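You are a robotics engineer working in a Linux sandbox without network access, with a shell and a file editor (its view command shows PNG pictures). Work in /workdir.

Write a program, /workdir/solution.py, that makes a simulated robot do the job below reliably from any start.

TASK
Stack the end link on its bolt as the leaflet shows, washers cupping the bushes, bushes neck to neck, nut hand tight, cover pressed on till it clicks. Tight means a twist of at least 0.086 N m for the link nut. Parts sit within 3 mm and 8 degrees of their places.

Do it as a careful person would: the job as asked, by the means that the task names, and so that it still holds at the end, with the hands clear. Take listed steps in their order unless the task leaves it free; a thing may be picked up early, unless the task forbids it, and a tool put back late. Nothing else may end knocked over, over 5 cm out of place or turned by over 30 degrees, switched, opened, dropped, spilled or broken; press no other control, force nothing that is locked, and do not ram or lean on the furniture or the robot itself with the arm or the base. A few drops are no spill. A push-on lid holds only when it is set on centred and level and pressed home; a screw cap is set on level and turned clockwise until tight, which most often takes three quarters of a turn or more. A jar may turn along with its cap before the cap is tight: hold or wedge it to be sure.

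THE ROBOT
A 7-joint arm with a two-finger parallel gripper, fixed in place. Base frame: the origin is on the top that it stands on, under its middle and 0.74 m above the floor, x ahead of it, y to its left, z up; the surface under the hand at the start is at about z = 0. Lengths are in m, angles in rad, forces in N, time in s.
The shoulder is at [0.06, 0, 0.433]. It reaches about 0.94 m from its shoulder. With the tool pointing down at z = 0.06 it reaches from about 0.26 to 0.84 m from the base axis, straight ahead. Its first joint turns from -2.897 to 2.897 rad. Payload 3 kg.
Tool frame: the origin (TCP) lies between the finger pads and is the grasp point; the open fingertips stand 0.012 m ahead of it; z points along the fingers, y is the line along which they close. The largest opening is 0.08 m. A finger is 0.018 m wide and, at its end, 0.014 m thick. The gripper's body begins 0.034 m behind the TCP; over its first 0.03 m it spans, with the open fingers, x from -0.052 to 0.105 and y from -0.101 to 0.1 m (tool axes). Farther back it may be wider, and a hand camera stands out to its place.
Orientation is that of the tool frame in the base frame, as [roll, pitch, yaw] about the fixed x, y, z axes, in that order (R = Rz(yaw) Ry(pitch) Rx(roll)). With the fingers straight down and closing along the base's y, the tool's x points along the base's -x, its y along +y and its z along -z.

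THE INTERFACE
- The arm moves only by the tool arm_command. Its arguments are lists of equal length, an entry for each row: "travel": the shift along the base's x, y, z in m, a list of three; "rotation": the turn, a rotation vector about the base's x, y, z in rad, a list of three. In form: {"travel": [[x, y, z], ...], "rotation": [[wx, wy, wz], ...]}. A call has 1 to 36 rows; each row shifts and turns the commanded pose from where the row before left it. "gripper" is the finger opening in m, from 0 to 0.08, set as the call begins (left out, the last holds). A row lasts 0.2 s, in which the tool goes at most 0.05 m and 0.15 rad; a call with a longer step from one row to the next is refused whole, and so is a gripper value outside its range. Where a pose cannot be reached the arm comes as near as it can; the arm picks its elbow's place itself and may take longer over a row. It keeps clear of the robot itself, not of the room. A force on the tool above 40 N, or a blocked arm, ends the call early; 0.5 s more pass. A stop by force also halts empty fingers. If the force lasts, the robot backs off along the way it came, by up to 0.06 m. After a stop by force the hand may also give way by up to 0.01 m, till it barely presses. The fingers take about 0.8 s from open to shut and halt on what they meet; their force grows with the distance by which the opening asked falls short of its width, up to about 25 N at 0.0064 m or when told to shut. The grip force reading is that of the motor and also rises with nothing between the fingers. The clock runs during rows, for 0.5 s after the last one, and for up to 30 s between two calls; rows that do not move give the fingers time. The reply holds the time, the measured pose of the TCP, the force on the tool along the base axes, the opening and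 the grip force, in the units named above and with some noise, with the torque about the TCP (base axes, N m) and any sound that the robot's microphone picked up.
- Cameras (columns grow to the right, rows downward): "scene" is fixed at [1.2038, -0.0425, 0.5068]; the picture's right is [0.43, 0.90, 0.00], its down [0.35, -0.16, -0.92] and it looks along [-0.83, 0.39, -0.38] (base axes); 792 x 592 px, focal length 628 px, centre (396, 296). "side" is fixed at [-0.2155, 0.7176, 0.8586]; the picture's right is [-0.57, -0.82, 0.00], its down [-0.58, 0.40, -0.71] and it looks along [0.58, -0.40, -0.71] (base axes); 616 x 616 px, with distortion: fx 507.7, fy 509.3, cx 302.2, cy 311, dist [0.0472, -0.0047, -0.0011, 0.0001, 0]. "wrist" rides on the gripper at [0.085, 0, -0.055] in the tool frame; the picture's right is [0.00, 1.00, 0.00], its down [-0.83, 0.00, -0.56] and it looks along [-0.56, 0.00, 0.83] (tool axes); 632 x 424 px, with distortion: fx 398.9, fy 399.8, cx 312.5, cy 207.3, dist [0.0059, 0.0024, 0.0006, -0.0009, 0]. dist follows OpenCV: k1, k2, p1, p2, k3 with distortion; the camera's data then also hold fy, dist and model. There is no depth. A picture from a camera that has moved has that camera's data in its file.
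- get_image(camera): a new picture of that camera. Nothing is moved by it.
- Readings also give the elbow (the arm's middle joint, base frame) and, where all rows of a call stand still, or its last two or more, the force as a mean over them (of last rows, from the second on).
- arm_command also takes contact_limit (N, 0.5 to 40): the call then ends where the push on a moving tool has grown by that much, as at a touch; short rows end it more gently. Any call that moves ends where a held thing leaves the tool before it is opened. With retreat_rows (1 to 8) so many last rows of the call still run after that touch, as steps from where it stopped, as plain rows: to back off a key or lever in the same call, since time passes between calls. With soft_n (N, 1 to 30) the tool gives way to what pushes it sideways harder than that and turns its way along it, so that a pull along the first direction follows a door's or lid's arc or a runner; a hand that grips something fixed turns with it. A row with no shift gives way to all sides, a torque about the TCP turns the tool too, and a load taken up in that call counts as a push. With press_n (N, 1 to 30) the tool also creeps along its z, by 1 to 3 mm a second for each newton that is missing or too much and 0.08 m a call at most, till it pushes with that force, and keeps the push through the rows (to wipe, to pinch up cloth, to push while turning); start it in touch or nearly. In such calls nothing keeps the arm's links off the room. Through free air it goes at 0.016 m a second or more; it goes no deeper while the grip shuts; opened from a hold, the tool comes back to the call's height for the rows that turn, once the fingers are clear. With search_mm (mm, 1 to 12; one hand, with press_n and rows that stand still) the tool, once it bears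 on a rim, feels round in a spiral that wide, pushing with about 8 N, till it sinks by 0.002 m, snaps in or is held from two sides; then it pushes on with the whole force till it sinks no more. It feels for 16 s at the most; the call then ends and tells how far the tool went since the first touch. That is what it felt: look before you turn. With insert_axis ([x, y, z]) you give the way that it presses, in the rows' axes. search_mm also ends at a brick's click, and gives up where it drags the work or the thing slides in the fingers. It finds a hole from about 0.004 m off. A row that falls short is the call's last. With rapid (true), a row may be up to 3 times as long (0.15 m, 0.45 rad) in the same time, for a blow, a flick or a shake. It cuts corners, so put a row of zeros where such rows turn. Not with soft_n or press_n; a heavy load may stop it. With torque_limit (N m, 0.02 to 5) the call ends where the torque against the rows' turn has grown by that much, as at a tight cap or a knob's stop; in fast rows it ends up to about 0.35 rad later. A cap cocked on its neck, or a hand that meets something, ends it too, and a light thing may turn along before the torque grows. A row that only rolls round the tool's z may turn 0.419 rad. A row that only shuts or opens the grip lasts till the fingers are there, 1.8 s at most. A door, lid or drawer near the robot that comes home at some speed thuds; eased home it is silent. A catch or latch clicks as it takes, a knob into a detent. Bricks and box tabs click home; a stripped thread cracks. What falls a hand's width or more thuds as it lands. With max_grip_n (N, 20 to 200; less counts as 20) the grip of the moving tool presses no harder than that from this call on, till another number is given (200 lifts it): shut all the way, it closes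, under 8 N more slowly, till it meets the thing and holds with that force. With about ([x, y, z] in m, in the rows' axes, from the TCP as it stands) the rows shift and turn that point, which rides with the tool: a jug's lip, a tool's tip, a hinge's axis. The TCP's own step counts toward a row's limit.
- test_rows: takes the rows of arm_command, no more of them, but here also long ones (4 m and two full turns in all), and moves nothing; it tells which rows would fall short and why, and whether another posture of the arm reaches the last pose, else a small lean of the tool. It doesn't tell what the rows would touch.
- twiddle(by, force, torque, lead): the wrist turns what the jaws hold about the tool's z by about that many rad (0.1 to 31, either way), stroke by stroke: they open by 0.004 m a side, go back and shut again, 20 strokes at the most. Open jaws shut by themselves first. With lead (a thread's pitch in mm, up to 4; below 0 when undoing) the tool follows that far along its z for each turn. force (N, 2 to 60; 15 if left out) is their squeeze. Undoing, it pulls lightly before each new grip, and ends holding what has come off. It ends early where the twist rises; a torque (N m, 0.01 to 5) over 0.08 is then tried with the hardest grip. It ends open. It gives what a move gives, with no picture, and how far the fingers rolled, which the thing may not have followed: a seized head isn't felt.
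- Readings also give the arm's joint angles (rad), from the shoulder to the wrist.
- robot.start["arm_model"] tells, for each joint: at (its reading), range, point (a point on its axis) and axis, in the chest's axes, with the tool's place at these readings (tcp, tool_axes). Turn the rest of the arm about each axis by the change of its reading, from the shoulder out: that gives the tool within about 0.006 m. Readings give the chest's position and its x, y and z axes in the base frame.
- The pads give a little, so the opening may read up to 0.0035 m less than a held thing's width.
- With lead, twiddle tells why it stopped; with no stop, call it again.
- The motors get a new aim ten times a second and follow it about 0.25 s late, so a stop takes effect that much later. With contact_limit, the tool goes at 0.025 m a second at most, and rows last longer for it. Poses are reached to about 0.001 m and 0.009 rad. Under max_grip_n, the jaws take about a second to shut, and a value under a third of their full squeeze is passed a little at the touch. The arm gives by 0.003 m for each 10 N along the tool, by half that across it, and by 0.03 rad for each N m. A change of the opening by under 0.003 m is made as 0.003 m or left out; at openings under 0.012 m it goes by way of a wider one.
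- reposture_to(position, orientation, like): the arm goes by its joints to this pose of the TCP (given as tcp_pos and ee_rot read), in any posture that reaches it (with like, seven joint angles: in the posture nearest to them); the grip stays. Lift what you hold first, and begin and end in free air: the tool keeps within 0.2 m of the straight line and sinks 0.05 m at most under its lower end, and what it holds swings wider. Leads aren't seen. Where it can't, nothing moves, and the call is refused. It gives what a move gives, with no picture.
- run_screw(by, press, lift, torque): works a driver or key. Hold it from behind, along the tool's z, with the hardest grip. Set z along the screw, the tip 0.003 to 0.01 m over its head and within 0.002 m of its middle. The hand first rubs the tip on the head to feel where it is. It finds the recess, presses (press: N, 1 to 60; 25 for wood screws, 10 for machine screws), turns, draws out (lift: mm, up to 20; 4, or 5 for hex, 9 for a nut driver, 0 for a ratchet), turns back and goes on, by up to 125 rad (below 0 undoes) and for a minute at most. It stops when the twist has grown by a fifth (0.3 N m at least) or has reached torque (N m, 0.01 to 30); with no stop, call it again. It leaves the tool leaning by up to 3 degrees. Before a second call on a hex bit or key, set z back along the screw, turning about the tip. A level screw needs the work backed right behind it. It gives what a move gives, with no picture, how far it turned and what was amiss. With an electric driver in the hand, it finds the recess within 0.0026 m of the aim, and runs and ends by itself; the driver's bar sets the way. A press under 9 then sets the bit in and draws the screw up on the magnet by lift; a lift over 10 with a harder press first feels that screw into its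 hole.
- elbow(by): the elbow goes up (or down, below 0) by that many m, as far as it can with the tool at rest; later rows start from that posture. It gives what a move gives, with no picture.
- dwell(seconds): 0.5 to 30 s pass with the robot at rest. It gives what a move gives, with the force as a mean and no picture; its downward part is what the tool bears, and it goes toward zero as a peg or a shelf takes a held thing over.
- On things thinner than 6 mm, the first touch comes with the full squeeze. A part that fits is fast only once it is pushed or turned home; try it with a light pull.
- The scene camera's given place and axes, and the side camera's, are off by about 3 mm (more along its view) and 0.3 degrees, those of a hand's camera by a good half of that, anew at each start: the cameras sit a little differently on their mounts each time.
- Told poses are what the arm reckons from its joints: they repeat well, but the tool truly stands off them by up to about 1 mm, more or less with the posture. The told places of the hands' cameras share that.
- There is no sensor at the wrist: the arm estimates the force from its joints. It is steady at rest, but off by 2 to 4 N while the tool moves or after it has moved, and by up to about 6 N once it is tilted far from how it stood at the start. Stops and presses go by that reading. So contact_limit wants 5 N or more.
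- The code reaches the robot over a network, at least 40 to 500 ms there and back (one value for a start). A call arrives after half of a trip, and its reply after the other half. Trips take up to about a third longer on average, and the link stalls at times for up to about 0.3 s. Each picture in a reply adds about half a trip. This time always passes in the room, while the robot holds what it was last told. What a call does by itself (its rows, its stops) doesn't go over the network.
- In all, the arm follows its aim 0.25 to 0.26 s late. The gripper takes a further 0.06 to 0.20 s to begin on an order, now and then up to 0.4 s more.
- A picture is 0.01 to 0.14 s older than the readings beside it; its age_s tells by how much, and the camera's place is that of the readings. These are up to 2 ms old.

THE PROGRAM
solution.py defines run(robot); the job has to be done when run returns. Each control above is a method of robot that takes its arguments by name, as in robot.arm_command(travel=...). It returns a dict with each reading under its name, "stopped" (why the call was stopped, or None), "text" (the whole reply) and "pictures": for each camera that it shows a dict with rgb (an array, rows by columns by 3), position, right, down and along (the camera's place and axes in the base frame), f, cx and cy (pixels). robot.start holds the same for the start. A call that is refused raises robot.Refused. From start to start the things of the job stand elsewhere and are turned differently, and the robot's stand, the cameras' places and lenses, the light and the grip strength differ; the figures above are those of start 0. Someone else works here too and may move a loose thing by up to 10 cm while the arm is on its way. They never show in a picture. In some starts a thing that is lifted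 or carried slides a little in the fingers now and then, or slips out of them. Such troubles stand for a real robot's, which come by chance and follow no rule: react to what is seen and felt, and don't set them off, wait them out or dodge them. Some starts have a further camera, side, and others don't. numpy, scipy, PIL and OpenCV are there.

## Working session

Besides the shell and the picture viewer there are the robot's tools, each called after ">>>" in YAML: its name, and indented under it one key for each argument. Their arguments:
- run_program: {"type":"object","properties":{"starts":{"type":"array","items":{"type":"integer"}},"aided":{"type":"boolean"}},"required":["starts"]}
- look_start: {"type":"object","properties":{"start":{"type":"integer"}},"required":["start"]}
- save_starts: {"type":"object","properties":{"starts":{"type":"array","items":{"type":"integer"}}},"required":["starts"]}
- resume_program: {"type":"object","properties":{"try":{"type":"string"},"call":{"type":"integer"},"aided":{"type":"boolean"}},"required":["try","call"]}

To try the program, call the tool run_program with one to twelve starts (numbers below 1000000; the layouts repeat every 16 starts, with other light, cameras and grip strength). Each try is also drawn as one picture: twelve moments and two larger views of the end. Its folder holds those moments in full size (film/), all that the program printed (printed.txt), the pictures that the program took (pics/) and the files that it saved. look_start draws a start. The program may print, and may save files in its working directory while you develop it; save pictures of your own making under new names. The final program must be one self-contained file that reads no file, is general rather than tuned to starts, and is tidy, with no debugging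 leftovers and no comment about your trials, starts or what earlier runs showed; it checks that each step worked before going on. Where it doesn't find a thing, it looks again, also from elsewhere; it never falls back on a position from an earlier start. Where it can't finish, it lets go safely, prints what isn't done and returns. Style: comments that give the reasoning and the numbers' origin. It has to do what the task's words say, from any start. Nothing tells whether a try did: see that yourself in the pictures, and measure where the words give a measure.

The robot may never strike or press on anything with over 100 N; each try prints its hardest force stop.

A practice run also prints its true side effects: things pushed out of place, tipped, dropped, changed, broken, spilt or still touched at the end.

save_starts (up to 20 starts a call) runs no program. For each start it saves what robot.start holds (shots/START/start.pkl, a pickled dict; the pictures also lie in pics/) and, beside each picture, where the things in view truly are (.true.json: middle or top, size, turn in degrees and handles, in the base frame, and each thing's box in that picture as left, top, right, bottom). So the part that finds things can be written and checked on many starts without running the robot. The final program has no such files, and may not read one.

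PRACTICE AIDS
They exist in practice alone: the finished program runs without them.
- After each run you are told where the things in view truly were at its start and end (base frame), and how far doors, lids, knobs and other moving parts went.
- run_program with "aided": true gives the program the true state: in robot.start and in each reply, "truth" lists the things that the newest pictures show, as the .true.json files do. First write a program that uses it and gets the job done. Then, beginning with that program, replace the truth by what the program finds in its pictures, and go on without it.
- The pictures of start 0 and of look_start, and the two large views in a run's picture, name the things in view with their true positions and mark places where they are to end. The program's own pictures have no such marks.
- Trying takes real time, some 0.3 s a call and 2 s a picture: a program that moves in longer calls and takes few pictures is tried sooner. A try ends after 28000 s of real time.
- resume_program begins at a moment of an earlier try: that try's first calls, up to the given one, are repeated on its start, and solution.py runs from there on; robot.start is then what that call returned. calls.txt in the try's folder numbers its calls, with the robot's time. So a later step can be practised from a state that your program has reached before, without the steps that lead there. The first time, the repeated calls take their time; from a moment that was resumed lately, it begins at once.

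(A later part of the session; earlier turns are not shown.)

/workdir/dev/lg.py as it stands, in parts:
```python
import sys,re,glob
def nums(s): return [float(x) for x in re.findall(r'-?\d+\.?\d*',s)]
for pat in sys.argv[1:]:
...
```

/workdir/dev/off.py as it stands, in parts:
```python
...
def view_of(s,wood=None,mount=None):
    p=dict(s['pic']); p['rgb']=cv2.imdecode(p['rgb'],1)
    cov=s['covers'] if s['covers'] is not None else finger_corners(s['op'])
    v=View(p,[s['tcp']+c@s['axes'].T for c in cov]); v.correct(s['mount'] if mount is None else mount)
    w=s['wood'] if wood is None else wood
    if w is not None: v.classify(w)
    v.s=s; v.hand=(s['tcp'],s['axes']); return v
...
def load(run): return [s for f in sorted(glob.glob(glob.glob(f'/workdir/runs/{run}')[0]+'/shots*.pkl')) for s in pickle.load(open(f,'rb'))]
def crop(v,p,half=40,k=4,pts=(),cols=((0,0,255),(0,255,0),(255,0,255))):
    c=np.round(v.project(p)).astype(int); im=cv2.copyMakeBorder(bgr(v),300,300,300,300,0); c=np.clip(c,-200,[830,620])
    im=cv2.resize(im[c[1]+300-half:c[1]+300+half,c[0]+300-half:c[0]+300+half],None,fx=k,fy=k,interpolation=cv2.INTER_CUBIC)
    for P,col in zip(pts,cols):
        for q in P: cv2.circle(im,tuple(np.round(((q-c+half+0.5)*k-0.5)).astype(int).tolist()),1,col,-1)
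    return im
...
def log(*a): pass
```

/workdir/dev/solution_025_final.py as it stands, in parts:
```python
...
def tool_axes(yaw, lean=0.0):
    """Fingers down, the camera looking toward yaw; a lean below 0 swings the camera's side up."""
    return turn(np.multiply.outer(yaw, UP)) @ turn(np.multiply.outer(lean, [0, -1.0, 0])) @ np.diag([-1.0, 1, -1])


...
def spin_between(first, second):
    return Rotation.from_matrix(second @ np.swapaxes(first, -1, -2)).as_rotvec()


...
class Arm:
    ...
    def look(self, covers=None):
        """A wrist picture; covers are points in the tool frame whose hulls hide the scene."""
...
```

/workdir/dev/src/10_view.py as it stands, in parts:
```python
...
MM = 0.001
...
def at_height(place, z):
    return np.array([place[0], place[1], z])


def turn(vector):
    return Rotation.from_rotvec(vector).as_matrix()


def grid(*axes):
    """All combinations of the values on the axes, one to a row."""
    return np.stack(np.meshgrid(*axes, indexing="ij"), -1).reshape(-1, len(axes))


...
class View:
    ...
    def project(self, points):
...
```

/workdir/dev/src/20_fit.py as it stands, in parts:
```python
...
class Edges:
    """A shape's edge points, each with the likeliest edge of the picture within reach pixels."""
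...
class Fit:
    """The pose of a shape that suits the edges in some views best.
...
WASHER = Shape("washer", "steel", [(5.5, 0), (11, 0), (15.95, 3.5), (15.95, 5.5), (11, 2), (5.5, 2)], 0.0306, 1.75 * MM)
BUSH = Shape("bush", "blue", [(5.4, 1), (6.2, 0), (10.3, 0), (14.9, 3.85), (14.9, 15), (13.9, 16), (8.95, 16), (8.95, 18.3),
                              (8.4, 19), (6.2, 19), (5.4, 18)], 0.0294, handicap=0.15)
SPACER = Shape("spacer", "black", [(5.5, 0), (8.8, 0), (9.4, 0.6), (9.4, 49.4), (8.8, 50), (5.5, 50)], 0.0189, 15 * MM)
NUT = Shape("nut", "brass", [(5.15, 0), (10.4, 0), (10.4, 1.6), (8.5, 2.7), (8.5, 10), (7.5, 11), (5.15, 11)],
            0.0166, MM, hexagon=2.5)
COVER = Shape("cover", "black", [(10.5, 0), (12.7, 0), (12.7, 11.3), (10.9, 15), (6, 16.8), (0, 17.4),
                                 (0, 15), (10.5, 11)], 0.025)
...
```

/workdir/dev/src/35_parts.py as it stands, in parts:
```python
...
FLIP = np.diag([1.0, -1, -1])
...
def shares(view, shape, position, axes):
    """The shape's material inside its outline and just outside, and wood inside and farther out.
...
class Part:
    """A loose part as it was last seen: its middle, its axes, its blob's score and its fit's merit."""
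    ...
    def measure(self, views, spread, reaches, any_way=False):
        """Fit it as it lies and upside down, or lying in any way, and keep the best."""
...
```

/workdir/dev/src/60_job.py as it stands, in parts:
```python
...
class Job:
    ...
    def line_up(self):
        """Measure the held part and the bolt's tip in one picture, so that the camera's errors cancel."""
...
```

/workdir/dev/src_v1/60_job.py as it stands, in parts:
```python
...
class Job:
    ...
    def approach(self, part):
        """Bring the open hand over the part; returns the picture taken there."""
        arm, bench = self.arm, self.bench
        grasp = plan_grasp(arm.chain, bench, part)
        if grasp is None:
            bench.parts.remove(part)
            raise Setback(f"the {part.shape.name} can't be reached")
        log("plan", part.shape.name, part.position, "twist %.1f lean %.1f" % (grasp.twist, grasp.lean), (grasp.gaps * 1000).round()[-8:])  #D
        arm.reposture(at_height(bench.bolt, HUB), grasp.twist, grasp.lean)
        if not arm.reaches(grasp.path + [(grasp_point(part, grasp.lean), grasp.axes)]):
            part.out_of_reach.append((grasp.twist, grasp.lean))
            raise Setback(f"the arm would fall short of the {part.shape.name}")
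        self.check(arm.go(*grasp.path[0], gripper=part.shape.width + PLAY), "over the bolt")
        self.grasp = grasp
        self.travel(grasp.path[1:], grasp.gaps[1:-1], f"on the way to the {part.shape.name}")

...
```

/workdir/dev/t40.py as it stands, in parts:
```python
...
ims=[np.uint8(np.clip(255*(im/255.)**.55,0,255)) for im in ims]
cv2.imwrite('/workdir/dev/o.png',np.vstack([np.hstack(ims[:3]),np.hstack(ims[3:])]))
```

```bash
cd /workdir; cat dev/rec.py; cat > dev/t42.py <<'E'
# collect cover sequences (3 inspects, take, line_up..., find_on_bolt x2) from all runs
exec(open('/workdir/dev/off.py').read())
import re
out={}
for d in sorted(glob.glob('/workdir/runs/0[12]*')):
    run=d.split('/')[-1]
    if run[:3] not in ('014','016','017','018','026') or not glob.glob(d+'/shots*.pkl'): continue
    try: S=load(run); L=open(d+'/log.txt').read().splitlines()
    except Exception as e: print(run,e); continue
    idx=[i for i,s in enumerate(S) if s.get('note',{}).get('shape')=='cover' and s['tag'] in ('inspect','take','line_up','find_on_bolt')]
    if not idx: continue
    first=idx[0]
    cal=[l for l in L if 'calibration' in l][0]
    out[run]=dict(shots={i:S[i] for i in idx[:14]},log=[l for l in L if re.match(r'\[(\d+)\]',l) and int(re.match(r'\[(\d+)\]',l).group(1))>=first-12][:60],cal=cal)
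    print(run,[S[i]['tag'][:4] for i in idx[:14]])
pickle.dump(out,open('/workdir/dev/covers.pkl','wb'))
E
python3 dev/t42.py 2>&1 | tail -50
```

```text
# ---- development only: record pictures
import pickle
SHOTS = []
_look = Arm.look
def _rec_look(self, covers=None):
    v = _look(self, covers)
    import sys
    SHOTS.append(dict(pic=dict(rgb=cv2.imencode('.png', v.rgb)[1], position=v.told_eye, right=v.told_axes[0], down=v.told_axes[1], along=v.told_axes[2], f=v.matrix[0,0], fy=v.matrix[1,1], cx=v.matrix[0,2], cy=v.matrix[1,2], dist=v.dist),
        tcp=self.position, axes=self.axes, op=self.opening, q=self.reply['joint angles'], mount=self.mount, wood=self.wood, covers=covers, time=self.reply['time'], truth=self.reply.get('truth'), tag=sys._getframe(1).f_code.co_name, note=dict(NOTE)))
    if len(SHOTS) % 40 == 0: _dump()
    if self.reply['time'] > TIME_CAP[0] and not LEAVING: LEAVING.append(1); raise TimeUp()
    return v
TIME_CAP, LEAVING = [globals().get('CAP', 1900)], []
class TimeUp(Exception): pass
def _dump():
    k = (len(SHOTS) - 1) // 40
    pickle.dump(SHOTS[40 * k:], open('shots%03d.pkl' % k, 'wb'))
    if len(SHOTS) % 40 == 0: SHOTS[40 * k:] = [None] * 40
NOTE = {}
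Arm.look = _rec_look
_run = run
def run(robot):
    try:
        _run(robot)
    except TimeUp:
        print('time cap')
    finally:
        if len(SHOTS) % 40: _dump()
np.set_printoptions(precision=3, suppress=True, linewidth=250)
_LOG = open('log.txt', 'w')
def log(*a):
    print('[%d]' % len(SHOTS), *[np.round(x, 2 if np.abs(x).max() > 0.9 else 3) if isinstance(x, np.ndarray) else str(x).replace('\n', ' | ') for x in a], file=_LOG, flush=True)
014_start80 ['insp', 'insp', 'insp', 'take', 'find', 'find']
014_start83 ['insp', 'insp', 'insp', 'take', 'find', 'find']
014_start84 ['insp', 'insp', 'insp', 'take', 'find', 'find']
014_start88 ['insp', 'insp', 'insp', 'take', 'find', 'find']
014_start91 ['insp', 'insp', 'insp', 'take', 'find', 'find']
016_start114 ['insp', 'insp', 'insp', 'take', 'line', 'find', 'find']
016_start117 ['insp', 'insp', 'insp', 'take', 'line', 'find', 'find']
016_start119 ['insp', 'insp', 'insp', 'take', 'line', 'find', 'find']
016_start124 ['insp', 'insp', 'insp', 'take', 'line', 'find', 'find']
016_start125 ['insp', 'insp', 'insp', 'take', 'line', 'find', 'find']
017_start118 ['insp', 'insp', 'insp', 'take', 'line', 'find', 'find']
017_start127 ['insp', 'insp', 'insp', 'take', 'line', 'find', 'find']
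017_start128 ['insp', 'insp', 'insp', 'take', 'line', 'find', 'find']
017_start129 ['insp', 'insp', 'insp', 'take', 'line', 'find', 'find']
017_start132 ['insp', 'insp', 'insp', 'take', 'line', 'find', 'find']
017_start133 ['insp', 'insp', 'insp', 'take', 'line', 'find', 'find']
017_start134 ['insp', 'insp', 'insp', 'take', 'line', 'find', 'find']
017_start142 ['insp', 'insp', 'insp', 'take', 'line', 'find', 'find']
018_start144 ['insp', 'insp', 'insp', 'take', 'line', 'find', 'find']
018_start145 ['insp', 'insp', 'insp', 'take', 'line', 'find', 'find']
018_start146 ['insp', 'insp', 'insp', 'take', 'line', 'find', 'find']
018_start147 ['insp', 'insp', 'insp', 'take', 'line', 'line', 'find', 'find']
018_start148 ['insp', 'insp', 'insp', 'take', 'line', 'find', 'find']
018_start149 ['insp', 'insp', 'insp', 'take', 'line', 'find', 'find']
018_start151 ['insp', 'insp', 'insp', 'take', 'line', 'find', 'find']
018_start153 ['insp', 'insp', 'insp', 'take', 'line', 'find', 'find']
018_start158 ['insp', 'insp', 'insp', 'take', 'line', 'find', 'find']
026_start190 ['insp', 'insp', 'insp', 'take', 'line', 'find', 'find']
026_start191 ['insp', 'insp', 'insp', 'take', 'line', 'find', 'find']
026_start192 ['insp', 'insp', 'insp', 'take', 'line', 'find', 'find']
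026_start193 ['insp', 'insp', 'insp', 'take', 'line', 'find', 'find']
026_start194 ['insp', 'insp', 'insp', 'take', 'line', 'find', 'find']
026_start195 ['insp', 'insp', 'insp', 'take', 'line', 'find', 'find', 'insp', 'insp', 'insp', 'insp', 'insp', 'insp']
026_start197 ['insp', 'insp', 'insp', 'take', 'line', 'find', 'find']
026_start199 ['insp', 'insp', 'insp', 'take', 'line', 'find', 'find']
026_start201 ['insp', 'insp', 'insp', 'take', 'line', 'find', 'find']
026_start206 ['insp', 'insp', 'insp', 'insp', 'insp', 'take', 'line', 'find', 'find']
```

```bash
cd /workdir; cat > dev/t43.py <<'E'
exec(open('/workdir/dev/off.py').read())
import re
D=pickle.load(open('/workdir/dev/covers.pkl','rb'))
def nums(s): return np.array([float(x) for x in re.findall(r'-?\d+\.?\d*',s)])
ims=[]
def outline(v,pos,axes): return v.project(pos+COVER.outline(v,pos,axes)[0]@axes.T)
for run,d in D.items():
    sh=list(d['shots'].values()); tags=[s['tag'] for s in sh]
    if 'line_up' not in tags: continue
    k=tags.index('take')
    l1=[l for l in d['log'] if 'look 1 cover' in l]; l1=l1[1] if run.endswith('206') else l1[0]
    p1=nums(l1.split('cover')[1])[:3]*MM
    views=[view_of(s) for s in sh[k-3:k]]
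    part=Part(COVER,p1); part.merit=1.5
    part.measure(views[:2],3*MM,(16,8,4,3,2)); part.measure(views,2*MM,(4,3,2))
    free=part.position.copy()
    pin=Fit(views,COVER,at_height(free,COVER.height/2),[2*MM,2*MM,0,0,0,0],reaches=(4,3,2))
    tcp,tool=sh[k]['tcp'],sh[k]['axes']
    hl=[l for l in d['log'] if '] hold' in l][-2 if run.endswith('147') else -1]; n=nums(hl.split('hold')[1])
    o=lambda p:(p-tcp)@tool*1000
    lean=np.arcsin(tool[2,0])
    print(run,'lean %.1f'%lean,'z %.1f'%(free[2]*1000),'pin-free',((pin.position-free)*1000).round(1),'%.2f'%pin.merit,'| held - free',(n[:3]+n[3:6]-o(free))[[0,2]].round(1),'held - pin',(n[:3]+n[3:6]-o(pin.position))[[0,2]].round(1))
    v=view_of(sh[k+1]); t2,T2=v.hand
    if abs(lean)>0.3 or len(ims)<4:
        a=t2+T2@(o(pin.position)*MM*[1,0,1]); ax=T2@tool.T
        im=crop(v,a,half=70,k=2,pts=[outline(v,a,ax)]); im=np.uint8(255*(im/255.)**.55)
        v.rgb=np.dstack([v.masks['black']]*3); ims.append(np.vstack([im,crop(v,a,half=70,k=2)]))
ims=ims[:10]; ims+=[ims[0]*0]*(-len(ims)%5)
cv2.imwrite('/workdir/dev/o.png',np.vstack([np.hstack(ims[k:k+5]) for k in range(0,len(ims),5)]))
E
python3 dev/t43.py
```

```text
016_start114 lean 0.1 z 9.5 pin-free [ 0.6  0.1 -0.8] 1.43 | held - free [ 0.7 -0.3] held - pin [ 1.3 -1. ]
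016_start117 lean -0.0 z 10.0 pin-free [ 0.4  0.8 -1.3] 1.14 | held - free [ 0.1 -0.1] held - pin [ 1.  -1.4]
016_start119 lean 0.9 z 5.0 pin-free [ 0.  -0.   3.7] 1.37 | held - free [ 3.4 -2.6] held - pin [ 0.5 -0.4]
016_start124 lean -0.0 z 8.4 pin-free [-0.1 -0.2  0.3] 1.49 | held - free [ 0.  -0.8] held - pin [-0.2 -0.5]
016_start125 lean 0.0 z 8.1 pin-free [-0.1 -0.5  0.6] 1.45 | held - free [ 0.5 -0.5] held - pin [-0.   0.1]
017_start118 lean 0.0 z 8.9 pin-free [ 0.1 -0.1 -0.2] 1.44 | held - free [0.6 0.5] held - pin [0.8 0.3]
017_start127 lean -0.0 z 9.8 pin-free [ 0.4  0.9 -1.1] 1.17 | held - free [-0.4 -0.4] held - pin [ 0.6 -1.5]
017_start128 lean 0.0 z 9.8 pin-free [ 0.2  0.7 -1.1] 1.20 | held - free [ 0.7 -0.3] held - pin [ 1.5 -1.4]
017_start129 lean 0.0 z 8.2 pin-free [-0.  -0.4  0.5] 1.49 | held - free [ 0.4 -0.8] held - pin [-0.  -0.2]
017_start132 lean 0.0 z 8.9 pin-free [-0.   0.2 -0.2] 1.59 | held - free [ 1. -1.] held - pin [ 1.1 -1.2]
017_start133 lean -0.0 z 9.0 pin-free [ 0.2  0.2 -0.3] 1.42 | held - free [ 0.3 -0.2] held - pin [ 0.5 -0.5]
017_start134 lean 0.0 z 8.4 pin-free [-0.2  0.2  0.3] 1.54 | held - free [ 0.7 -0.3] held - pin [0.4 0. ]
017_start142 lean -0.0 z 8.0 pin-free [ 0.5 -0.5  0.7] 1.44 | held - free [ 0.8 -0.6] held - pin [0.1 0. ]
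018_start144 lean 0.0 z 8.7 pin-free [ 0.  0. -0.] 1.58 | held - free [0.5 0.4] held - pin [0.5 0.4]
018_start145 lean 0.0 z 9.3 pin-free [-0.   0.4 -0.6] 1.44 | held - free [-0.5  0.9] held - pin [-0.1  0.3]
018_start146 lean 0.1 z 8.3 pin-free [-0.3 -0.   0.4] 1.55 | held - free [ 0.1 -0.3] held - pin [-0.3  0. ]
018_start147 lean 0.8 z 5.6 pin-free [-0.   0.3  3.1] 1.13 | held - free [ 6.6 -3.6] held - pin [ 4.2 -1.6]
018_start148 lean -0.0 z 9.9 pin-free [-0.2  0.8 -1.2] 1.22 | held - free [ 0.2 -0.3] held - pin [ 1.  -1.5]
018_start149 lean 0.0 z 9.4 pin-free [ 0.3  0.5 -0.7] 1.35 | held - free [0.5 0.6] held - pin [ 1.  -0.1]
018_start151 lean 0.9 z 8.4 pin-free [ 0.  -0.   0.3] 1.41 | held - free [ 1.4 -0.7] held - pin [ 1.2 -0.6]
018_start153 lean 0.0 z 8.3 pin-free [-0.1 -0.3  0.4] 1.28 | held - free [0.2 0.4] held - pin [-0.1  0.9]
018_start158 lean -0.0 z 8.8 pin-free [-0.1  0.1 -0.1] 1.35 | held - free [ 0.7 -0.3] held - pin [ 0.8 -0.5]
026_start190 lean 0.0 z 9.1 pin-free [ 0.1  0.4 -0.4] 1.37 | held - free [0.2 0.3] held - pin [ 0.6 -0.1]
026_start191 lean 0.0 z 8.9 pin-free [ 0.   0.2 -0.2] 1.35 | held - free [ 0.6 -0.4] held - pin [ 0.8 -0.6]
026_start192 lean -0.0 z 8.7 pin-free [ 0.  0. -0.] 1.44 | held - free [0.2 0.1] held - pin [0.3 0. ]
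026_start193 lean 0.0 z 9.5 pin-free [-0.   0.7 -0.8] 1.42 | held - free [ 0.2 -0.1] held - pin [ 0.9 -0.9]
026_start194 lean 0.1 z 8.4 pin-free [-0.2 -0.1  0.3] 1.25 | held - free [-0.6 -0.1] held - pin [-0.8  0.1]
026_start195 lean 0.8 z 4.2 pin-free [-0.   0.4  4.5] 1.25 | held - free [-2.3  7.2] held - pin [-5.8 10.1]
026_start197 lean 0.0 z 8.5 pin-free [-0.1 -0.2  0.2] 1.52 | held - free [ 0.8 -0.3] held - pin [ 0.6 -0.1]
026_start199 lean 0.9 z 6.6 pin-free [ 0.  -0.   2.1] 1.29 | held - free [ 2.  -1.4] held - pin [ 0.3 -0.1]
026_start201 lean -0.0 z 8.4 pin-free [-0.1 -0.2  0.3] 1.35 | held - free [-0. -0.] held - pin [-0.3  0.3]
026_start206 lean -0.1 z 9.1 pin-free [-0.1  0.3 -0.4] 1.36 | held - free [-0.   0.1] held - pin [ 0.3 -0.4]
```

View /workdir/dev/o.png

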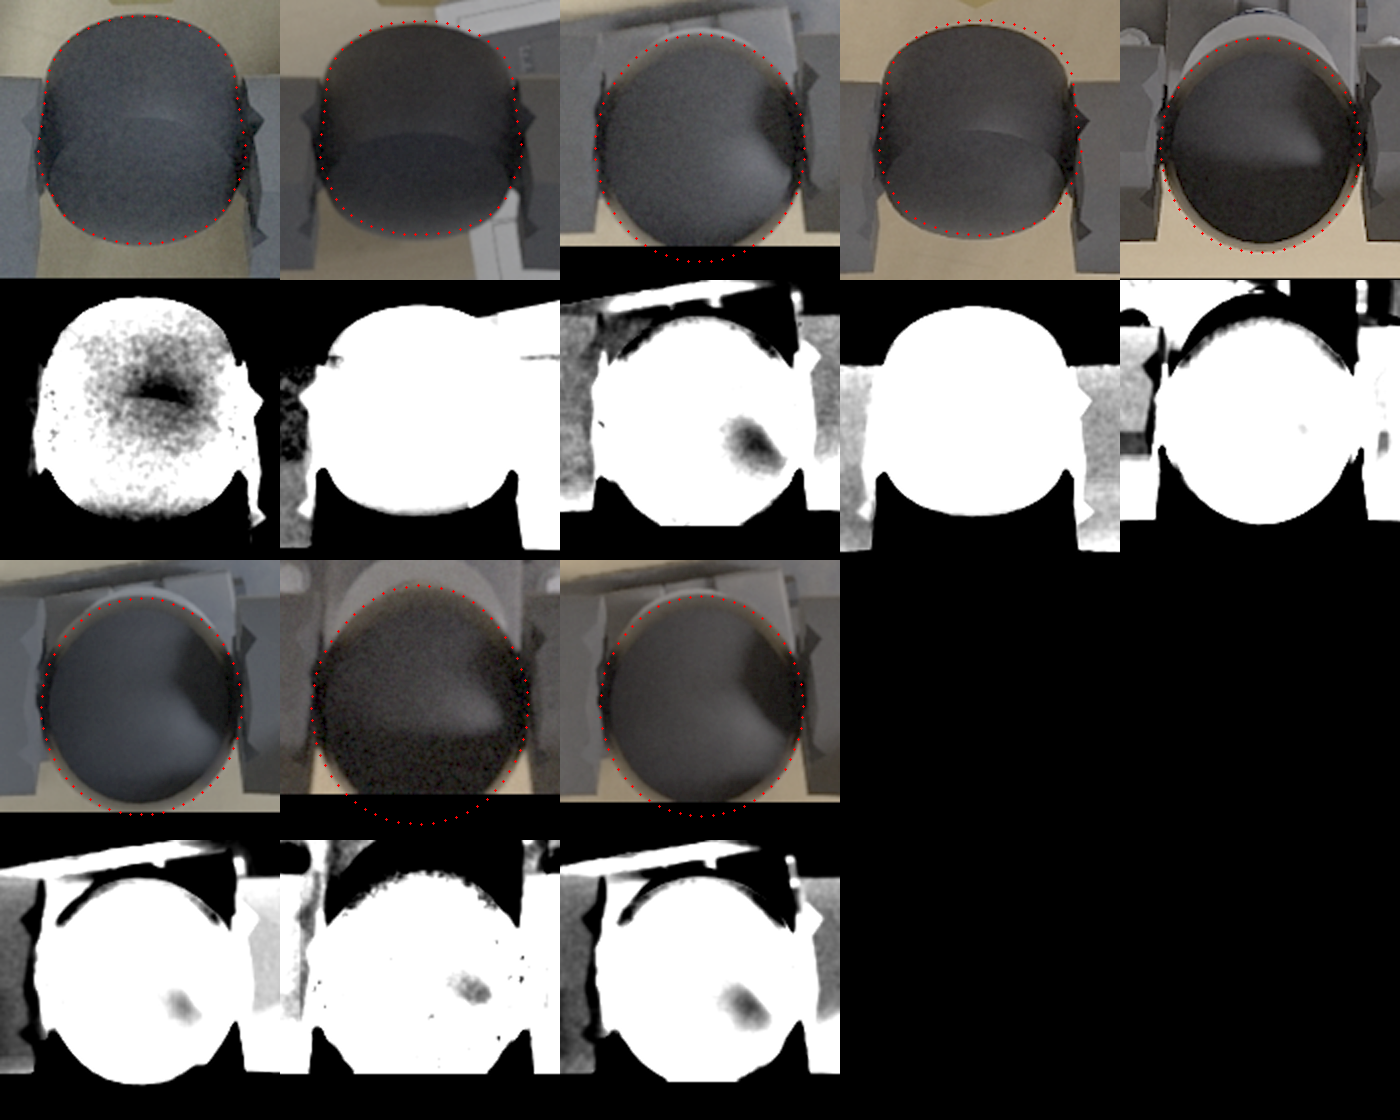

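```bash
cd /workdir; cat > dev/t44.py <<'E'
# collect line_up cases with the hold that the program had before measuring
exec(open('/workdir/dev/off.py').read())
import re
def nums(s): return np.array([float(x) for x in re.findall(r'-?\d+\.?\d*',s)])
SH={s.name:s for s in (WASHER,BUSH,SPACER,NUT,COVER)}
out=[]
for d in sorted(glob.glob('/workdir/runs/0[12]*')):
    run=d.split('/')[-1]
    if run[:3] not in ('016','017','018','026') or not glob.glob(d+'/shots*.pkl'): continue
    S=load(run); L=open(d+'/log.txt').read().splitlines(); first=False
    for l in L:
        m=re.match(r'\[(\d+)\] (\w+)',l)
        if not m: continue
        n=int(m.group(1))
        if n>=len(S): break
        if 'look 3' in l: name=l.split()[3]; look=nums(l.split(name)[1]); li=n-1
        if m.group(2)=='gripped': gi=n; first=True
        if m.group(2)=='hold' and first:
            first=False; h=nums(l.split('hold')[1])
            if abs(look[8])<0.999: continue
            if name=='nut': continue
            tool=S[gi]['axes']; ax=tool.T@(np.eye(3) if look[8]>0 else FLIP)
            off=h[:3]*MM
            if name=='cover' and look[2]<7.7: off=off+(np.array([0,0,8.7-look[2]])@tool)*MM*[1,0,1]
            out.append(dict(run=run,n=n,name=name,off=off,axes=ax,found=(h[:3]+h[3:6])*MM,spin=h[6:9],merit=h[10],shot=S[n-1],lean=np.arcsin(tool[2,0])))
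pickle.dump(out,open('/workdir/dev/holds.pkl','wb')); print(len(out))
E
python3 dev/t44.py; cat > dev/t45.py <<'E'
exec(open('/workdir/dev/off.py').read())
SH={s.name:s for s in (WASHER,BUSH,SPACER,NUT,COVER)}
H=pickle.load(open('/workdir/dev/holds.pkl','rb')); rng=np.random.default_rng(1)
def cands(view,shape,offset,axes):
    tcp,tool=view.hand
    def fit(position, ax, reaches): return Fit([view], shape, position, [1.5 * MM, 0.4 * MM, 1.5 * MM, 0, 0.05, 0], ax, frame=tool, pivot=tcp, reaches=reaches)
    def fill(f): return (shares(view,shape,f.position,f.axes) or [0])[0]
    stayed=fit(tcp+tool@offset,tool@axes,(3,3,2,2))
    tilts = [turn([0, a, 0]) for a in (-0.3, -0.15, 0, 0.15, 0.3)]
    slid = [fit(tcp + tool @ (tilt @ offset + shift), tool @ tilt @ axes, (8, 5, 3)) for shift in MM * grid([-4, 0, 4], [0], [-6, -2, 2, 6, 10]) for tilt in tilts]
    res=[]
    for w in (0,1):
        top=[fit(r.position,r.axes,(3,3,2,2)) for r in sorted(slid,key=lambda r:-r.merit-w*fill(r))[:3]]
        res.append([((f.position-tcp)@tool,tool.T@f.axes,f.merit,f.score,fill(f)) for f in [stayed]+top])
    return res
out=[]
names=sys.argv[1].split(','); every=int(sys.argv[2])
for h in [h for h in H if h['name'] in names][::every]:
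    v=view_of(h['shot']); shape=SH[h['name']]
    runs=[cands(v,shape,h['off'],h['axes'])]
    for k in range(3 if abs(h['lean'])>0.6 else 1):
        t=turn([0,rng.uniform(-.2,.2),0]); runs.append(cands(v,shape,t@h['off']+MM*np.array([rng.uniform(-3,3),0,rng.uniform(-7,2)]),t@h['axes']))
    out.append((dict(h,shot=None),runs))
pickle.dump(out,open('/workdir/dev/cands_%s.pkl'%names[0],'wb'))
E
(time python3 dev/t45.py cover,spacer 1) 2>&1 | tail -4 & (time python3 dev/t45.py washer,bush 4) 2>&1 | tail -4; wait
```

```text
340

real	3m15.082s
user	3m6.027s
sys	0m0.275s

real	3m55.965s
user	3m45.153s
sys	0m0.344s
```

```bash
cd /workdir; cat > dev/t46.py <<'E'
exec(open('/workdir/dev/off.py').read())
SH={s.name:s for s in (WASHER,BUSH,SPACER,NUT,COVER)}
R=pickle.load(open('/workdir/dev/cands_cover.pkl','rb'))+pickle.load(open('/workdir/dev/cands_washer.pkl','rb'))
def pick(c,w,b): return max(enumerate(c),key=lambda kc:kc[1][2]+w*kc[1][4]+b*(kc[0]==0))[1]
for name in ('cover','spacer','washer','bush'):
  for label,(j,w,b) in dict(old=(0,0,.1),fill=(1,1,.1),fill2=(1,2,.1),fill2b=(1,2,.2)).items():
    e0,e1=[],[]
    for h,runs in R:
        if h['name']!=name: continue
        ref=runs[0][0][0]; sh=SH[name]
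        if np.linalg.norm(h['found']-h['off'])>2.5*MM and name!='cover': ref=pick(runs[0][0],0,.1)
        up=np.sign((h['axes'][:,2]@tool_axes(0.,-h['lean'])[2]))
        foot=lambda c:c[0]-up*c[1][:,2]*sh.height/2
        for k,r in enumerate(runs):
            c=pick(r[j],w,b); e=np.linalg.norm(foot(c)-foot(ref))*1000
            (e1 if k else e0).append(e)
            if e>1.5 and label=='fill2': print('   ',h['run'],h['n'],k,'lean %.1f err %.1f'%(h['lean'],e),np.round(c[2:],2),np.round(ref[2:],2),'tilt %.2f'%np.linalg.norm(spin_between(c[1],ref[1])))
    e0,e1=np.array(e0),np.array(e1)
    print(name,label,len(e0),'unmoved >1mm:',(e0>1).sum(),'>2:',(e0>2).sum(),'| slid',len(e1),'median %.2f'%np.median(e1),'>1:',(e1>1).sum(),'>2:',(e1>2).sum())
E
python3 dev/t46.py
```

```text
cover old 32 unmoved >1mm: 1 >2: 1 | slid 42 median 0.18 >1: 6 >2: 5
cover fill 32 unmoved >1mm: 0 >2: 0 | slid 42 median 0.15 >1: 3 >2: 2
    018_start147 111 2 lean 0.8 err 1.8 [1.28 0.29 0.99] [1.91 0.77 1.  ] tilt 0.12
    018_start147 111 3 lean 0.8 err 6.6 [1.43 0.41 0.91] [1.91 0.77 1.  ] tilt 0.02
cover fill2 32 unmoved >1mm: 0 >2: 0 | slid 42 median 0.15 >1: 3 >2: 1
cover fill2b 32 unmoved >1mm: 0 >2: 0 | slid 42 median 0.15 >1: 3 >2: 1
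spacer old 34 unmoved >1mm: 2 >2: 0 | slid 34 median 1.23 >1: 18 >2: 8
spacer fill 34 unmoved >1mm: 5 >2: 2 | slid 34 median 1.23 >1: 18 >2: 7
    016_start117 54 1 lean 0.0 err 2.3 [1.35 0.5  0.7 ] [1.2  0.58 0.7 ] tilt 0.03
    017_start118 54 0 lean 0.0 err 10.3 [0.75 0.38 0.55] [0.75 0.3  0.46] tilt 0.25
    017_start118 54 1 lean 0.0 err 8.7 [0.84 0.38 0.53] [0.75 0.3  0.46] tilt 0.23
    017_start131 55 1 lean -0.0 err 1.8 [1.67 0.68 0.86] [1.53 0.74 0.84] tilt 0.03
    017_start142 63 1 lean -0.3 err 8.2 [1.03 0.4  0.77] [0.93 0.56 0.73] tilt 0.26
    018_start144 54 1 lean 0.0 err 6.8 [1.18 0.45 0.76] [1.09 0.48 0.69] tilt 0.22
    018_start145 63 1 lean 0.1 err 1.9 [1.89 0.72 0.89] [1.86 0.74 0.87] tilt 0.02
    018_start149 54 1 lean 0.0 err 1.9 [1.51 0.58 0.69] [1.39 0.61 0.68] tilt 0.02
    026_start190 65 1 lean -0.6 err 1.9 [1.07 0.64 0.78] [1.08 0.62 0.77] tilt 0.05
    026_start191 54 1 lean -0.2 err 2.0 [1.54 0.66 0.99] [1.06 0.6  0.99] tilt 0.01
    026_start192 54 0 lean -0.0 err 8.8 [0.86 0.39 0.84] [1.04 0.39 0.76] tilt 0.19
    026_start192 54 1 lean -0.0 err 9.5 [1.02 0.59 0.77] [1.04 0.39 0.76] tilt 0.24
    026_start193 54 1 lean 0.1 err 1.9 [1.84 0.64 0.88] [1.82 0.72 0.88] tilt 0.02
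    026_start197 65 1 lean 0.0 err 3.2 [1.42 0.48 0.61] [1.33 0.66 0.61] tilt 0.05
    026_start199 54 1 lean -0.0 err 1.6 [1.51 0.58 0.84] [1.4  0.61 0.83] tilt 0.02
    026_start201 54 0 lean 0.0 err 9.8 [0.96 0.39 0.75] [0.97 0.38 0.7 ] tilt 0.24
spacer fill2 34 unmoved >1mm: 6 >2: 3 | slid 34 median 1.29 >1: 19 >2: 7
spacer fill2b 34 unmoved >1mm: 8 >2: 5 | slid 34 median 1.41 >1: 20 >2: 9
washer old 21 unmoved >1mm: 1 >2: 1 | slid 21 median 0.37 >1: 2 >2: 1
washer fill 21 unmoved >1mm: 1 >2: 1 | slid 21 median 0.37 >1: 2 >2: 1
    016_start124 61 0 lean -0.0 err 2.1 [2.41 0.82 1.  ] [0.4  0.06 0.89] tilt 0.01
    016_start124 61 1 lean -0.0 err 2.1 [2.41 0.82 1.  ] [0.4  0.06 0.89] tilt 0.01
washer fill2 21 unmoved >1mm: 1 >2: 1 | slid 21 median 0.37 >1: 2 >2: 1
washer fill2b 21 unmoved >1mm: 1 >2: 1 | slid 21 median 0.37 >1: 2 >2: 1
bush old 48 unmoved >1mm: 1 >2: 0 | slid 48 median 0.05 >1: 1 >2: 0
bush fill 48 unmoved >1mm: 1 >2: 0 | slid 48 median 0.05 >1: 1 >2: 0
    018_start151 95 0 lean 0.0 err 1.6 [1.98 0.67 1.  ] [0.73 0.19 1.  ] tilt 0.07
    018_start151 95 1 lean 0.0 err 1.6 [1.98 0.66 1.  ] [0.73 0.19 1.  ] tilt 0.07
bush fill2 48 unmoved >1mm: 1 >2: 0 | slid 48 median 0.05 >1: 1 >2: 0
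bush fill2b 48 unmoved >1mm: 1 >2: 0 | slid 48 median 0.05 >1: 1 >2: 0
```

```bash
cd /workdir; cat > dev/t47.py <<'E'
exec(open('/workdir/dev/off.py').read())
H=[h for h in pickle.load(open('/workdir/dev/holds.pkl','rb')) if h['name']=='spacer']
print([(h['run'][-3:],round(h['lean'],1),h['merit'],np.round((h['found']-h['off'])*1000,1).tolist()) for h in H])
H.sort(key=lambda h:h['merit'])
ims=[]
for h in H[:6]+H[-2:]:
    v=view_of(h['shot']); t,T=v.hand; p=t+T@h['off']; ax=T@h['axes']
    e=Edges(v,SPACER,p,ax,2)
    im=crop(v,p,half=110,k=2,pts=[v.project(p+e.points@ax.T)]); im=np.uint8(255*(im/255.)**.6); im=np.ascontiguousarray(im[:,60:-60]); cv2.putText(im,h['run']+' %.2f'%h['merit'],(4,14),0,.5,(0,255,255)); ims.append(im)
cv2.imwrite('/workdir/dev/o.png',np.vstack([np.hstack(ims[k:k+4]) for k in range(0,len(ims),4)]))
E
python3 dev/t47.py
```

```text
[('114', np.float64(-0.0), np.float64(1.57), [-1.1, -0.1, 1.0]), ('117', np.float64(0.0), np.float64(1.2), [0.0, -0.0, -0.2]), ('119', np.float64(-0.0), np.float64(1.54), [-2.7, -0.2, 2.1]), ('124', np.float64(0.0), np.float64(1.46), [0.3, -0.4, -0.5]), ('125', np.float64(-0.0), np.float64(1.57), [-3.0, -0.0, 2.8]), ('118', np.float64(0.0), np.float64(0.87), [-2.0, -0.0, 10.5]), ('127', np.float64(-0.2), np.float64(1.59), [-0.1, -0.0, 0.0]), ('128', np.float64(0.0), np.float64(1.19), [-1.7, 0.2, 1.4]), ('129', np.float64(0.1), np.float64(1.83), [-0.3, -0.1, 0.3]), ('131', np.float64(-0.0), np.float64(1.57), [-0.0, 0.1, 0.4]), ('132', np.float64(0.0), np.float64(1.57), [-0.4, -0.2, 0.5]), ('133', np.float64(0.0), np.float64(1.26), [-1.2, 0.0, 0.7]), ('134', np.float64(-0.0), np.float64(1.48), [-2.2, 0.0, 1.6]), ('142', np.float64(-0.3), np.float64(1.03), [1.0, 0.3, 1.9]), ('126', np.float64(-0.0), np.float64(1.47),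 [-2.2, 0.0, 1.1]), ('144', np.float64(0.0), np.float64(1.06), [-3.3, 0.2, 3.3]), ('145', np.float64(0.1), np.float64(1.86), [-0.8, 0.1, 0.6]), ('146', np.float64(0.0), np.float64(1.34), [-0.5, -0.0, 0.0]), ('147', np.float64(0.0), np.float64(1.47), [0.3, -0.2, -0.4]), ('148', np.float64(0.0), np.float64(1.52), [-0.6, -0.4, 0.5]), ('149', np.float64(0.0), np.float64(1.38), [-0.7, 0.1, 0.9]), ('151', np.float64(-0.0), np.float64(1.55), [-1.6, 0.1, 1.5]), ('153', np.float64(0.0), np.float64(0.87), [-0.2, 0.0, -0.0]), ('158', np.float64(-0.6), np.float64(1.05), [-0.3, 0.3, 0.4]), ('190', np.float64(-0.6), np.float64(1.1), [-0.6, -0.2, 0.5]), ('191', np.float64(-0.2), np.float64(1.86), [-1.2, -0.2, -0.2]), ('192', np.float64(-0.0), np.float64(0.99), [-2.0, -0.4, -5.1]), ('193', np.float64(0.1), np.float64(1.85), [-0.5, 0.1, -0.1]), ('194', np.float64(0.0), np.float64(1.63), [-0.8, -0.3, 1.0]), ('195', np.float64(0.0), np.float64(1.44), [-0.6, 0.3, 0.4]), ('197', np.float64(0.0), np.float64(1.33), [-0.7, 0.1, 0.6]), ('199', np.float64(-0.0), np.float64(1.39), [-0.5, 0.2, 0.4]), ('201', np.float64(0.0), np.float64(0.98), [-3.0, -0.0, -4.4]), ('206', np.float64(-0.4), np.float64(0.99), [-0.4, 0.1, 0.5])]
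```

View /workdir/dev/o.png

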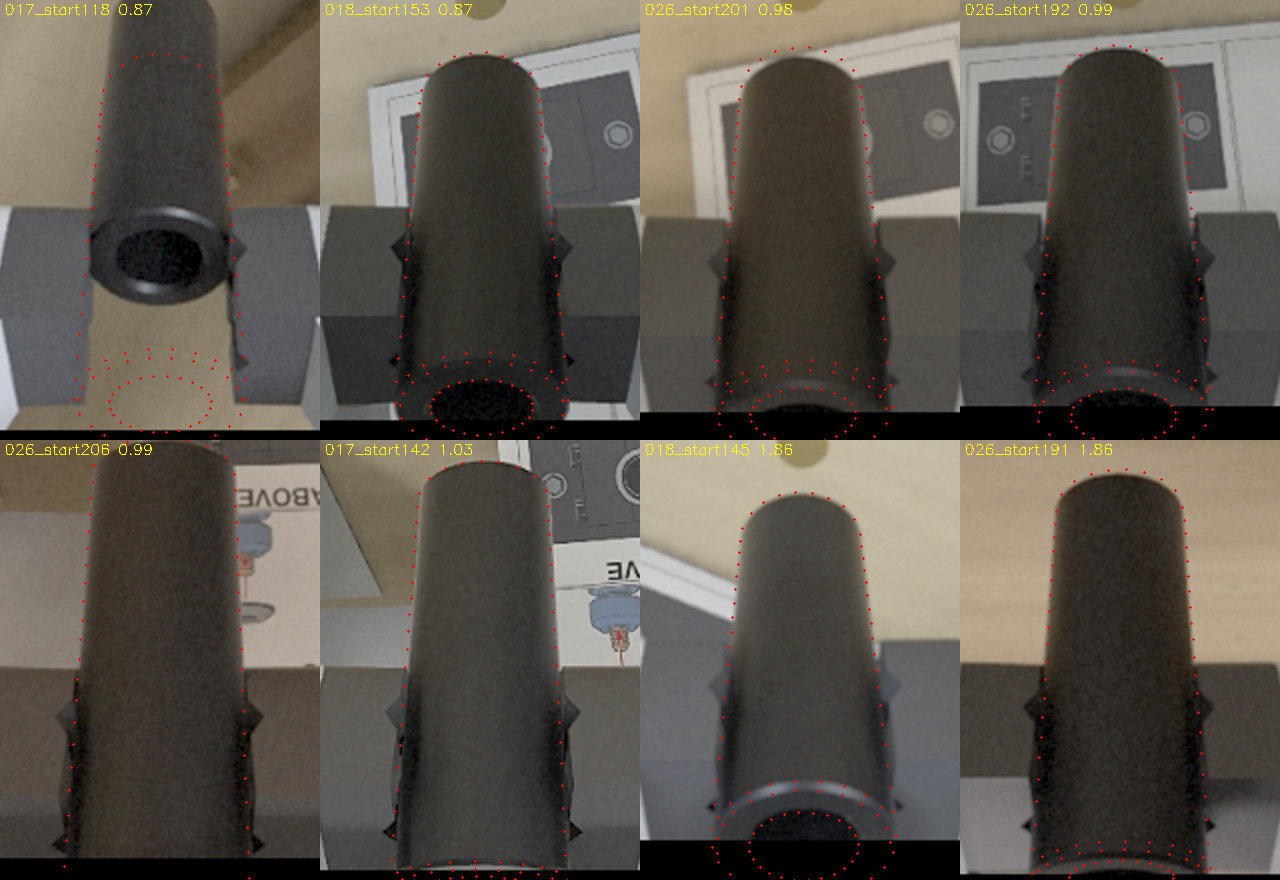

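```bash
cd /workdir; cat > dev/t48.py <<'E'
import glob,re,sys,collections
want=sys.argv[1]; tries=collections.defaultdict(list)
for f in sorted(glob.glob('/workdir/runs/0[12]*/log.txt')):
    run=f.split('/')[-2]
    if run[:3] not in sys.argv[2].split(','): continue
    L=open(f).read().splitlines(); cur=None; s=None
    for l in L:
        m=re.search(r'\] plan (\w+)',l)
        if m or 'on bolt' in l:
            if s and 'tip' in s:
                tries[cur].append(s.count('tip'))
                if cur==want or want=='multi' and s.count('tip')>1: print(run,cur,s[:330])
            s=None
            if m: cur=m.group(1); s=''
        if s is None: continue
        l=re.sub(r'\s+',' ',l)
        if '] look 3' in l: s+=' z'+l.split(cur)[1].split(']')[0].split()[-1]
        if '] hold' in l: s+=' | '+l[l.find('change')+7:].replace(' stayed','/')
        if '] tip' in l: s+=' tip '+l.split('tip ')[1].split(']')[0].split()[-1]
print({k:collections.Counter(v) for k,v in tries.items()})
E
python3 dev/t48.py spacer 016,017,018,026; python3 dev/t48.py multi 016,017,018,026 | grep -v spacer
```

```text
016_start114 spacer  z26.54 | [-1.12 -0.08 1.04] [-0. 0. 0.] 0.69 1.57/ 1.57 tip -12.29
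016_start117 spacer  z26.5 | [ 0.016 -0.039 -0.204] [ 0. -0.003 -0. ] 0.58 1.20/ 1.20 tip -13.49
016_start118 spacer  z24. | [-2.09 -0.51 1.69] [-0. 0.014 -0. ] 0.55 1.49/ 1.28 tip -12.54
016_start119 spacer  z24.45 | [-2.7 -0.18 2.08] [-0. 0.041 -0. ] 0.56 1.54/ 1.42 tip -4.55 | [ 0.164 0.093 -0.077] [ 0. -0.006 0. ] 0.58 1.53/ 1.53 tip -12.63
016_start124 spacer  z25.01 | [ 0.295 -0.387 -0.505] [ 0. -0.004 0. ] 0.72 1.46/ 1.46 tip -12.18
016_start125 spacer  z25.84 | [-2.96 -0.02 2.81] [ 0. 0.025 -0. ] 0.65 1.57/ 1.37 tip -12.39
016_start127 spacer  z26.23 | [-1.61 -0.09 2.03] [ 0. 0.008 -0. ] 0.68 1.66/ 1.36 tip -13.42
017_start118 spacer  z24.34 | [-2.02 -0.02 10.45] [-0. 0.042 0. ] 0.44 0.87/ 0.47 tip -11.83
017_start127 spacer  z26.13 | [-0.148 -0.006 0.011] [-0. -0.012 0. ] 0.70 1.59/ 1.59 tip -12.09
017_start128 spacer  z25.61 | [-1.66 0.23 1.35] [-0. 0.02 -0. ] 0.38 1.19/ 1.03 tip -11.54
017_start129 spacer  z24.42 | [-0.311 -0.081 0.268] [-0. 0.002 0. ] 0.70 1.83/ 1.83 tip -13.08
017_start131 spacer  z25.2 | [-0.008 0.085 0.441] [0. 0.006 0. ] 0.79 1.57/ 1.57 tip -13.33
017_start132 spacer  z25.04 | [-0.376 -0.182 0.478] [-0. 0.006 0. ] 0.82 1.57/ 1.57 tip -13.24
017_start133 spacer  z25.84 | [-1.24 0.02 0.72] [-0. 0.008 0. ] 0.69 1.26/ 1.26 tip -12.72
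017_start134 spacer  z24.48 | [-2.21 0.01 1.58] [ 0. 0.032 -0. ] 0.54 1.48/ 1.34 tip -12.16
017_start142 spacer  z24.88 | [1.04 0.26 1.91] [-0. 0.14 -0. ] 0.51 1.03/ 0.92 tip -0.99 | [-2.19 -0.23 -1.39] [-0. -0.131 -0. ] 0.69 1.30/ 0.95 tip -13.64
018_start126 spacer  z24.83 | [-2.15 0. 1.11] [-0. 0.025 -0. ] 0.67 1.47/ 1.37 tip -12.35
018_start144 spacer  z24.98 | [-3.26 0.22 3.35] [0. 0.045 0. ] 0.39 1.06/ 0.92 tip -11.55
018_start145 spacer  z25.1 | [-0.788 0.121 0.579] [-0. 0.003 0. ] 0.74 1.86/ 1.86 tip -13.01
018_start146 spacer  z24.32 | [-0.496 -0.033 0.046] [ 0. -0.002 -0. ] 0.71 1.34/ 1.34 tip -12.93
018_start147 spacer  z24.97 | [ 0.324 -0.187 -0.418] [-0. -0.009 -0. ] 0.75 1.47/ 1.47 tip -12.96
018_start148 spacer  z25.41 | [-0.58 -0.385 0.527] [0. 0.004 0. ] 0.68 1.52/ 1.52 tip -13.09
018_start149 spacer  z25.03 | [-0.667 0.135 0.86 ] [ 0. 0.012 -0. ] 0.61 1.38/ 1.38 tip -12.61
018_start151 spacer  z25.23 | [-1.64 0.08 1.46] [0. 0.024 0. ] 0.58 1.55/ 1.44 tip -13.93
018_start153 spacer  z24.08 | [-0.171 0.049 -0.026] [ 0. -0.008 0. ] 0.47 0.87/ 0.87 tip -13.03
018_start158 spacer  z25.3 | [-0.348 0.308 0.379] [-0. -0.002 -0. ] 0.64 1.05/ 1.05 tip -12.28
026_start190 spacer  z25.25 | [-0.607 -0.213 0.466] [ 0. -0.018 0. ] 0.64 1.10/ 1.10 tip -12.32
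026_start191 spacer  z25.55 | [-1.22 -0.22 -0.23] [0. 0.051 0. ] 0.69 1.86/ 1.10 tip -12.17
026_start192 spacer  z24.85 | [-1.97 -0.44 -5.14] [-0. -0.139 0. ] 0.39 0.99/ 0.86 tip 5.34 | [-0.69 0.46 8.61] [ 0. 0.254 -0. ] 0.40 1.16/ 0.87 tip -12.53
026_start193 spacer  z25.54 | [-0.48 0.081 -0.121] [-0. 0.001 0. ] 0.72 1.85/ 1.85 tip -11.69
026_start194 spacer  z25.02 | [-0.77 -0.29 0.98] [ 0. 0.003 -0. ] 0.76 1.63/ 1.63 tip -12.65
026_start195 spacer  z24.47 | [-0.616 0.284 0.446] [ 0. 0.005 -0. ] 0.73 1.44/ 1.44 tip -12.27
026_start197 spacer  z24.69 | [-0.681 0.059 0.608] [-0. 0.002 -0. ] 0.66 1.33/ 1.33 tip -12.37
026_start199 spacer  z24.13 | [-0.515 0.216 0.44 ] [-0. 0.01 -0. ] 0.60 1.39/ 1.39 tip -13.34
026_start201 spacer  z24.33 | [-3.03 -0.01 -4.42] [ 0. -0.174 0. ] 0.40 0.98/ 0.54 tip 3.14 | [ 1.95 -0.15 2.93] [-0. 0.218 0. ] 0.65 1.08/ 0.77 tip -13.03
026_start206 spacer  z24.12 | [-0.444 0.104 0.507] [ 0. -0.028 0. ] 0.58 0.99/ 0.99 tip -12.88
{'washer': Counter({1: 145, 2: 1}), 'bush': Counter({1: 139, 2: 4, 6: 2}), 'spacer': Counter({1: 32, 2: 4}), 'nut': Counter({1: 34}), 'cover': Counter({1: 31, 2: 1})}
016_start117 bush  z10.63 | [ 0.35 -0.22 -1.24] [-0. 0.004 0. ] 0.74 2.16/ 1.92 tip -0.334 | [-0.277 0.143 0.807] [0. 0.003 0. ] 0.74 2.16/ 2.16 tip -1.14 | [ 0.36 -0.275 -0.261] [-0. 0.008 -0. ] 0.78 2.18/ 2.18 tip -0.5 | [0.224 0.319 0.156] [-0. 0.003 -0. ] 0.77 2.17/ 2.17 tip -0.056 | [-0.332 -0.172 0.037] [-0. 0.024 -0. ] 0.74 2.14/ 2.14 tip 
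016_start117 bush  z10.78 | [ 0.09 -0.18 1.05] [ 0. 0.008 -0. ] 0.63 1.84/ 1.84 tip -2.47 | [-0.41 0.09 -1.07] [-0. 0.03 0. ] 0.62 1.86/ 0.28 tip -1.3 | [ 0.24 -0.401 -0.588] [-0. 0.002 -0. ] 0.62 1.84/ 1.84 tip -0.22 | [-0.158 0.429 0.444] [-0. -0. -0.] 0.66 1.90/ 1.90 tip -0.66 | [ 0.131 0.039 -0.388] [0. 0.003 0. ] 0.63 1.87/ 1.87 tip -0.376 |
017_start131 bush  z9.38 | [ 0.633 0.059 -0.344] [ 0. 0. -0.] 0.72 2.05/ 2.05 tip -2.37 | [-0.305 -0.354 -0.568] [-0. -0. -0.] 0.75 2.04/ 2.04 tip -12.91
017_start131 bush  z9.97 | [ 0.191 0.019 -0.297] [ 0. 0.002 -0. ] 0.71 2.05/ 2.05 tip -1.33 | [-0.219 -0.403 0.22 ] [ 0. -0. 0.] 0.69 2.05/ 2.05 tip -12.55
017_start134 bush  z9.76 | [ 0.262 -0.161 0.337] [-0. 0.006 0. ] 0.68 2.22/ 2.22 tip -1.95 | [-0.512 0.518 -0.377] [0. 0.001 0. ] 0.69 2.22/ 2.22 tip -13.43
018_start144 washer  z29.19 | [ 0.462 0.033 -0.317] [-0. 0.003 -0. ] 0.69 1.97/ 1.97 tip -5.46 | [-0.569 -0.142 -0.459] [-0. 0.344 0. ] 0.81 2.21/ 0.54 tip -12.41
018_start147 cover  z5.52 | [ 6.67 -0.21 -3.73] [ 0. 0.216 -0. ] 0.41 1.08/ 0.95 tip -2.88 | [-2.67 0.19 0.15] [ 0. 0.34 -0. ] 0.73 1.16/ 0.64 tip -6.07
026_start190 bush  z9.55 | [-0.056 0.28 -0.038] [-0. -0.001 0. ] 0.78 2.18/ 2.18 tip -2.33 | [-0.411 -0.496 0.237] [ 0. 0. -0.] 0.82 2.24/ 2.24 tip -12.38
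```

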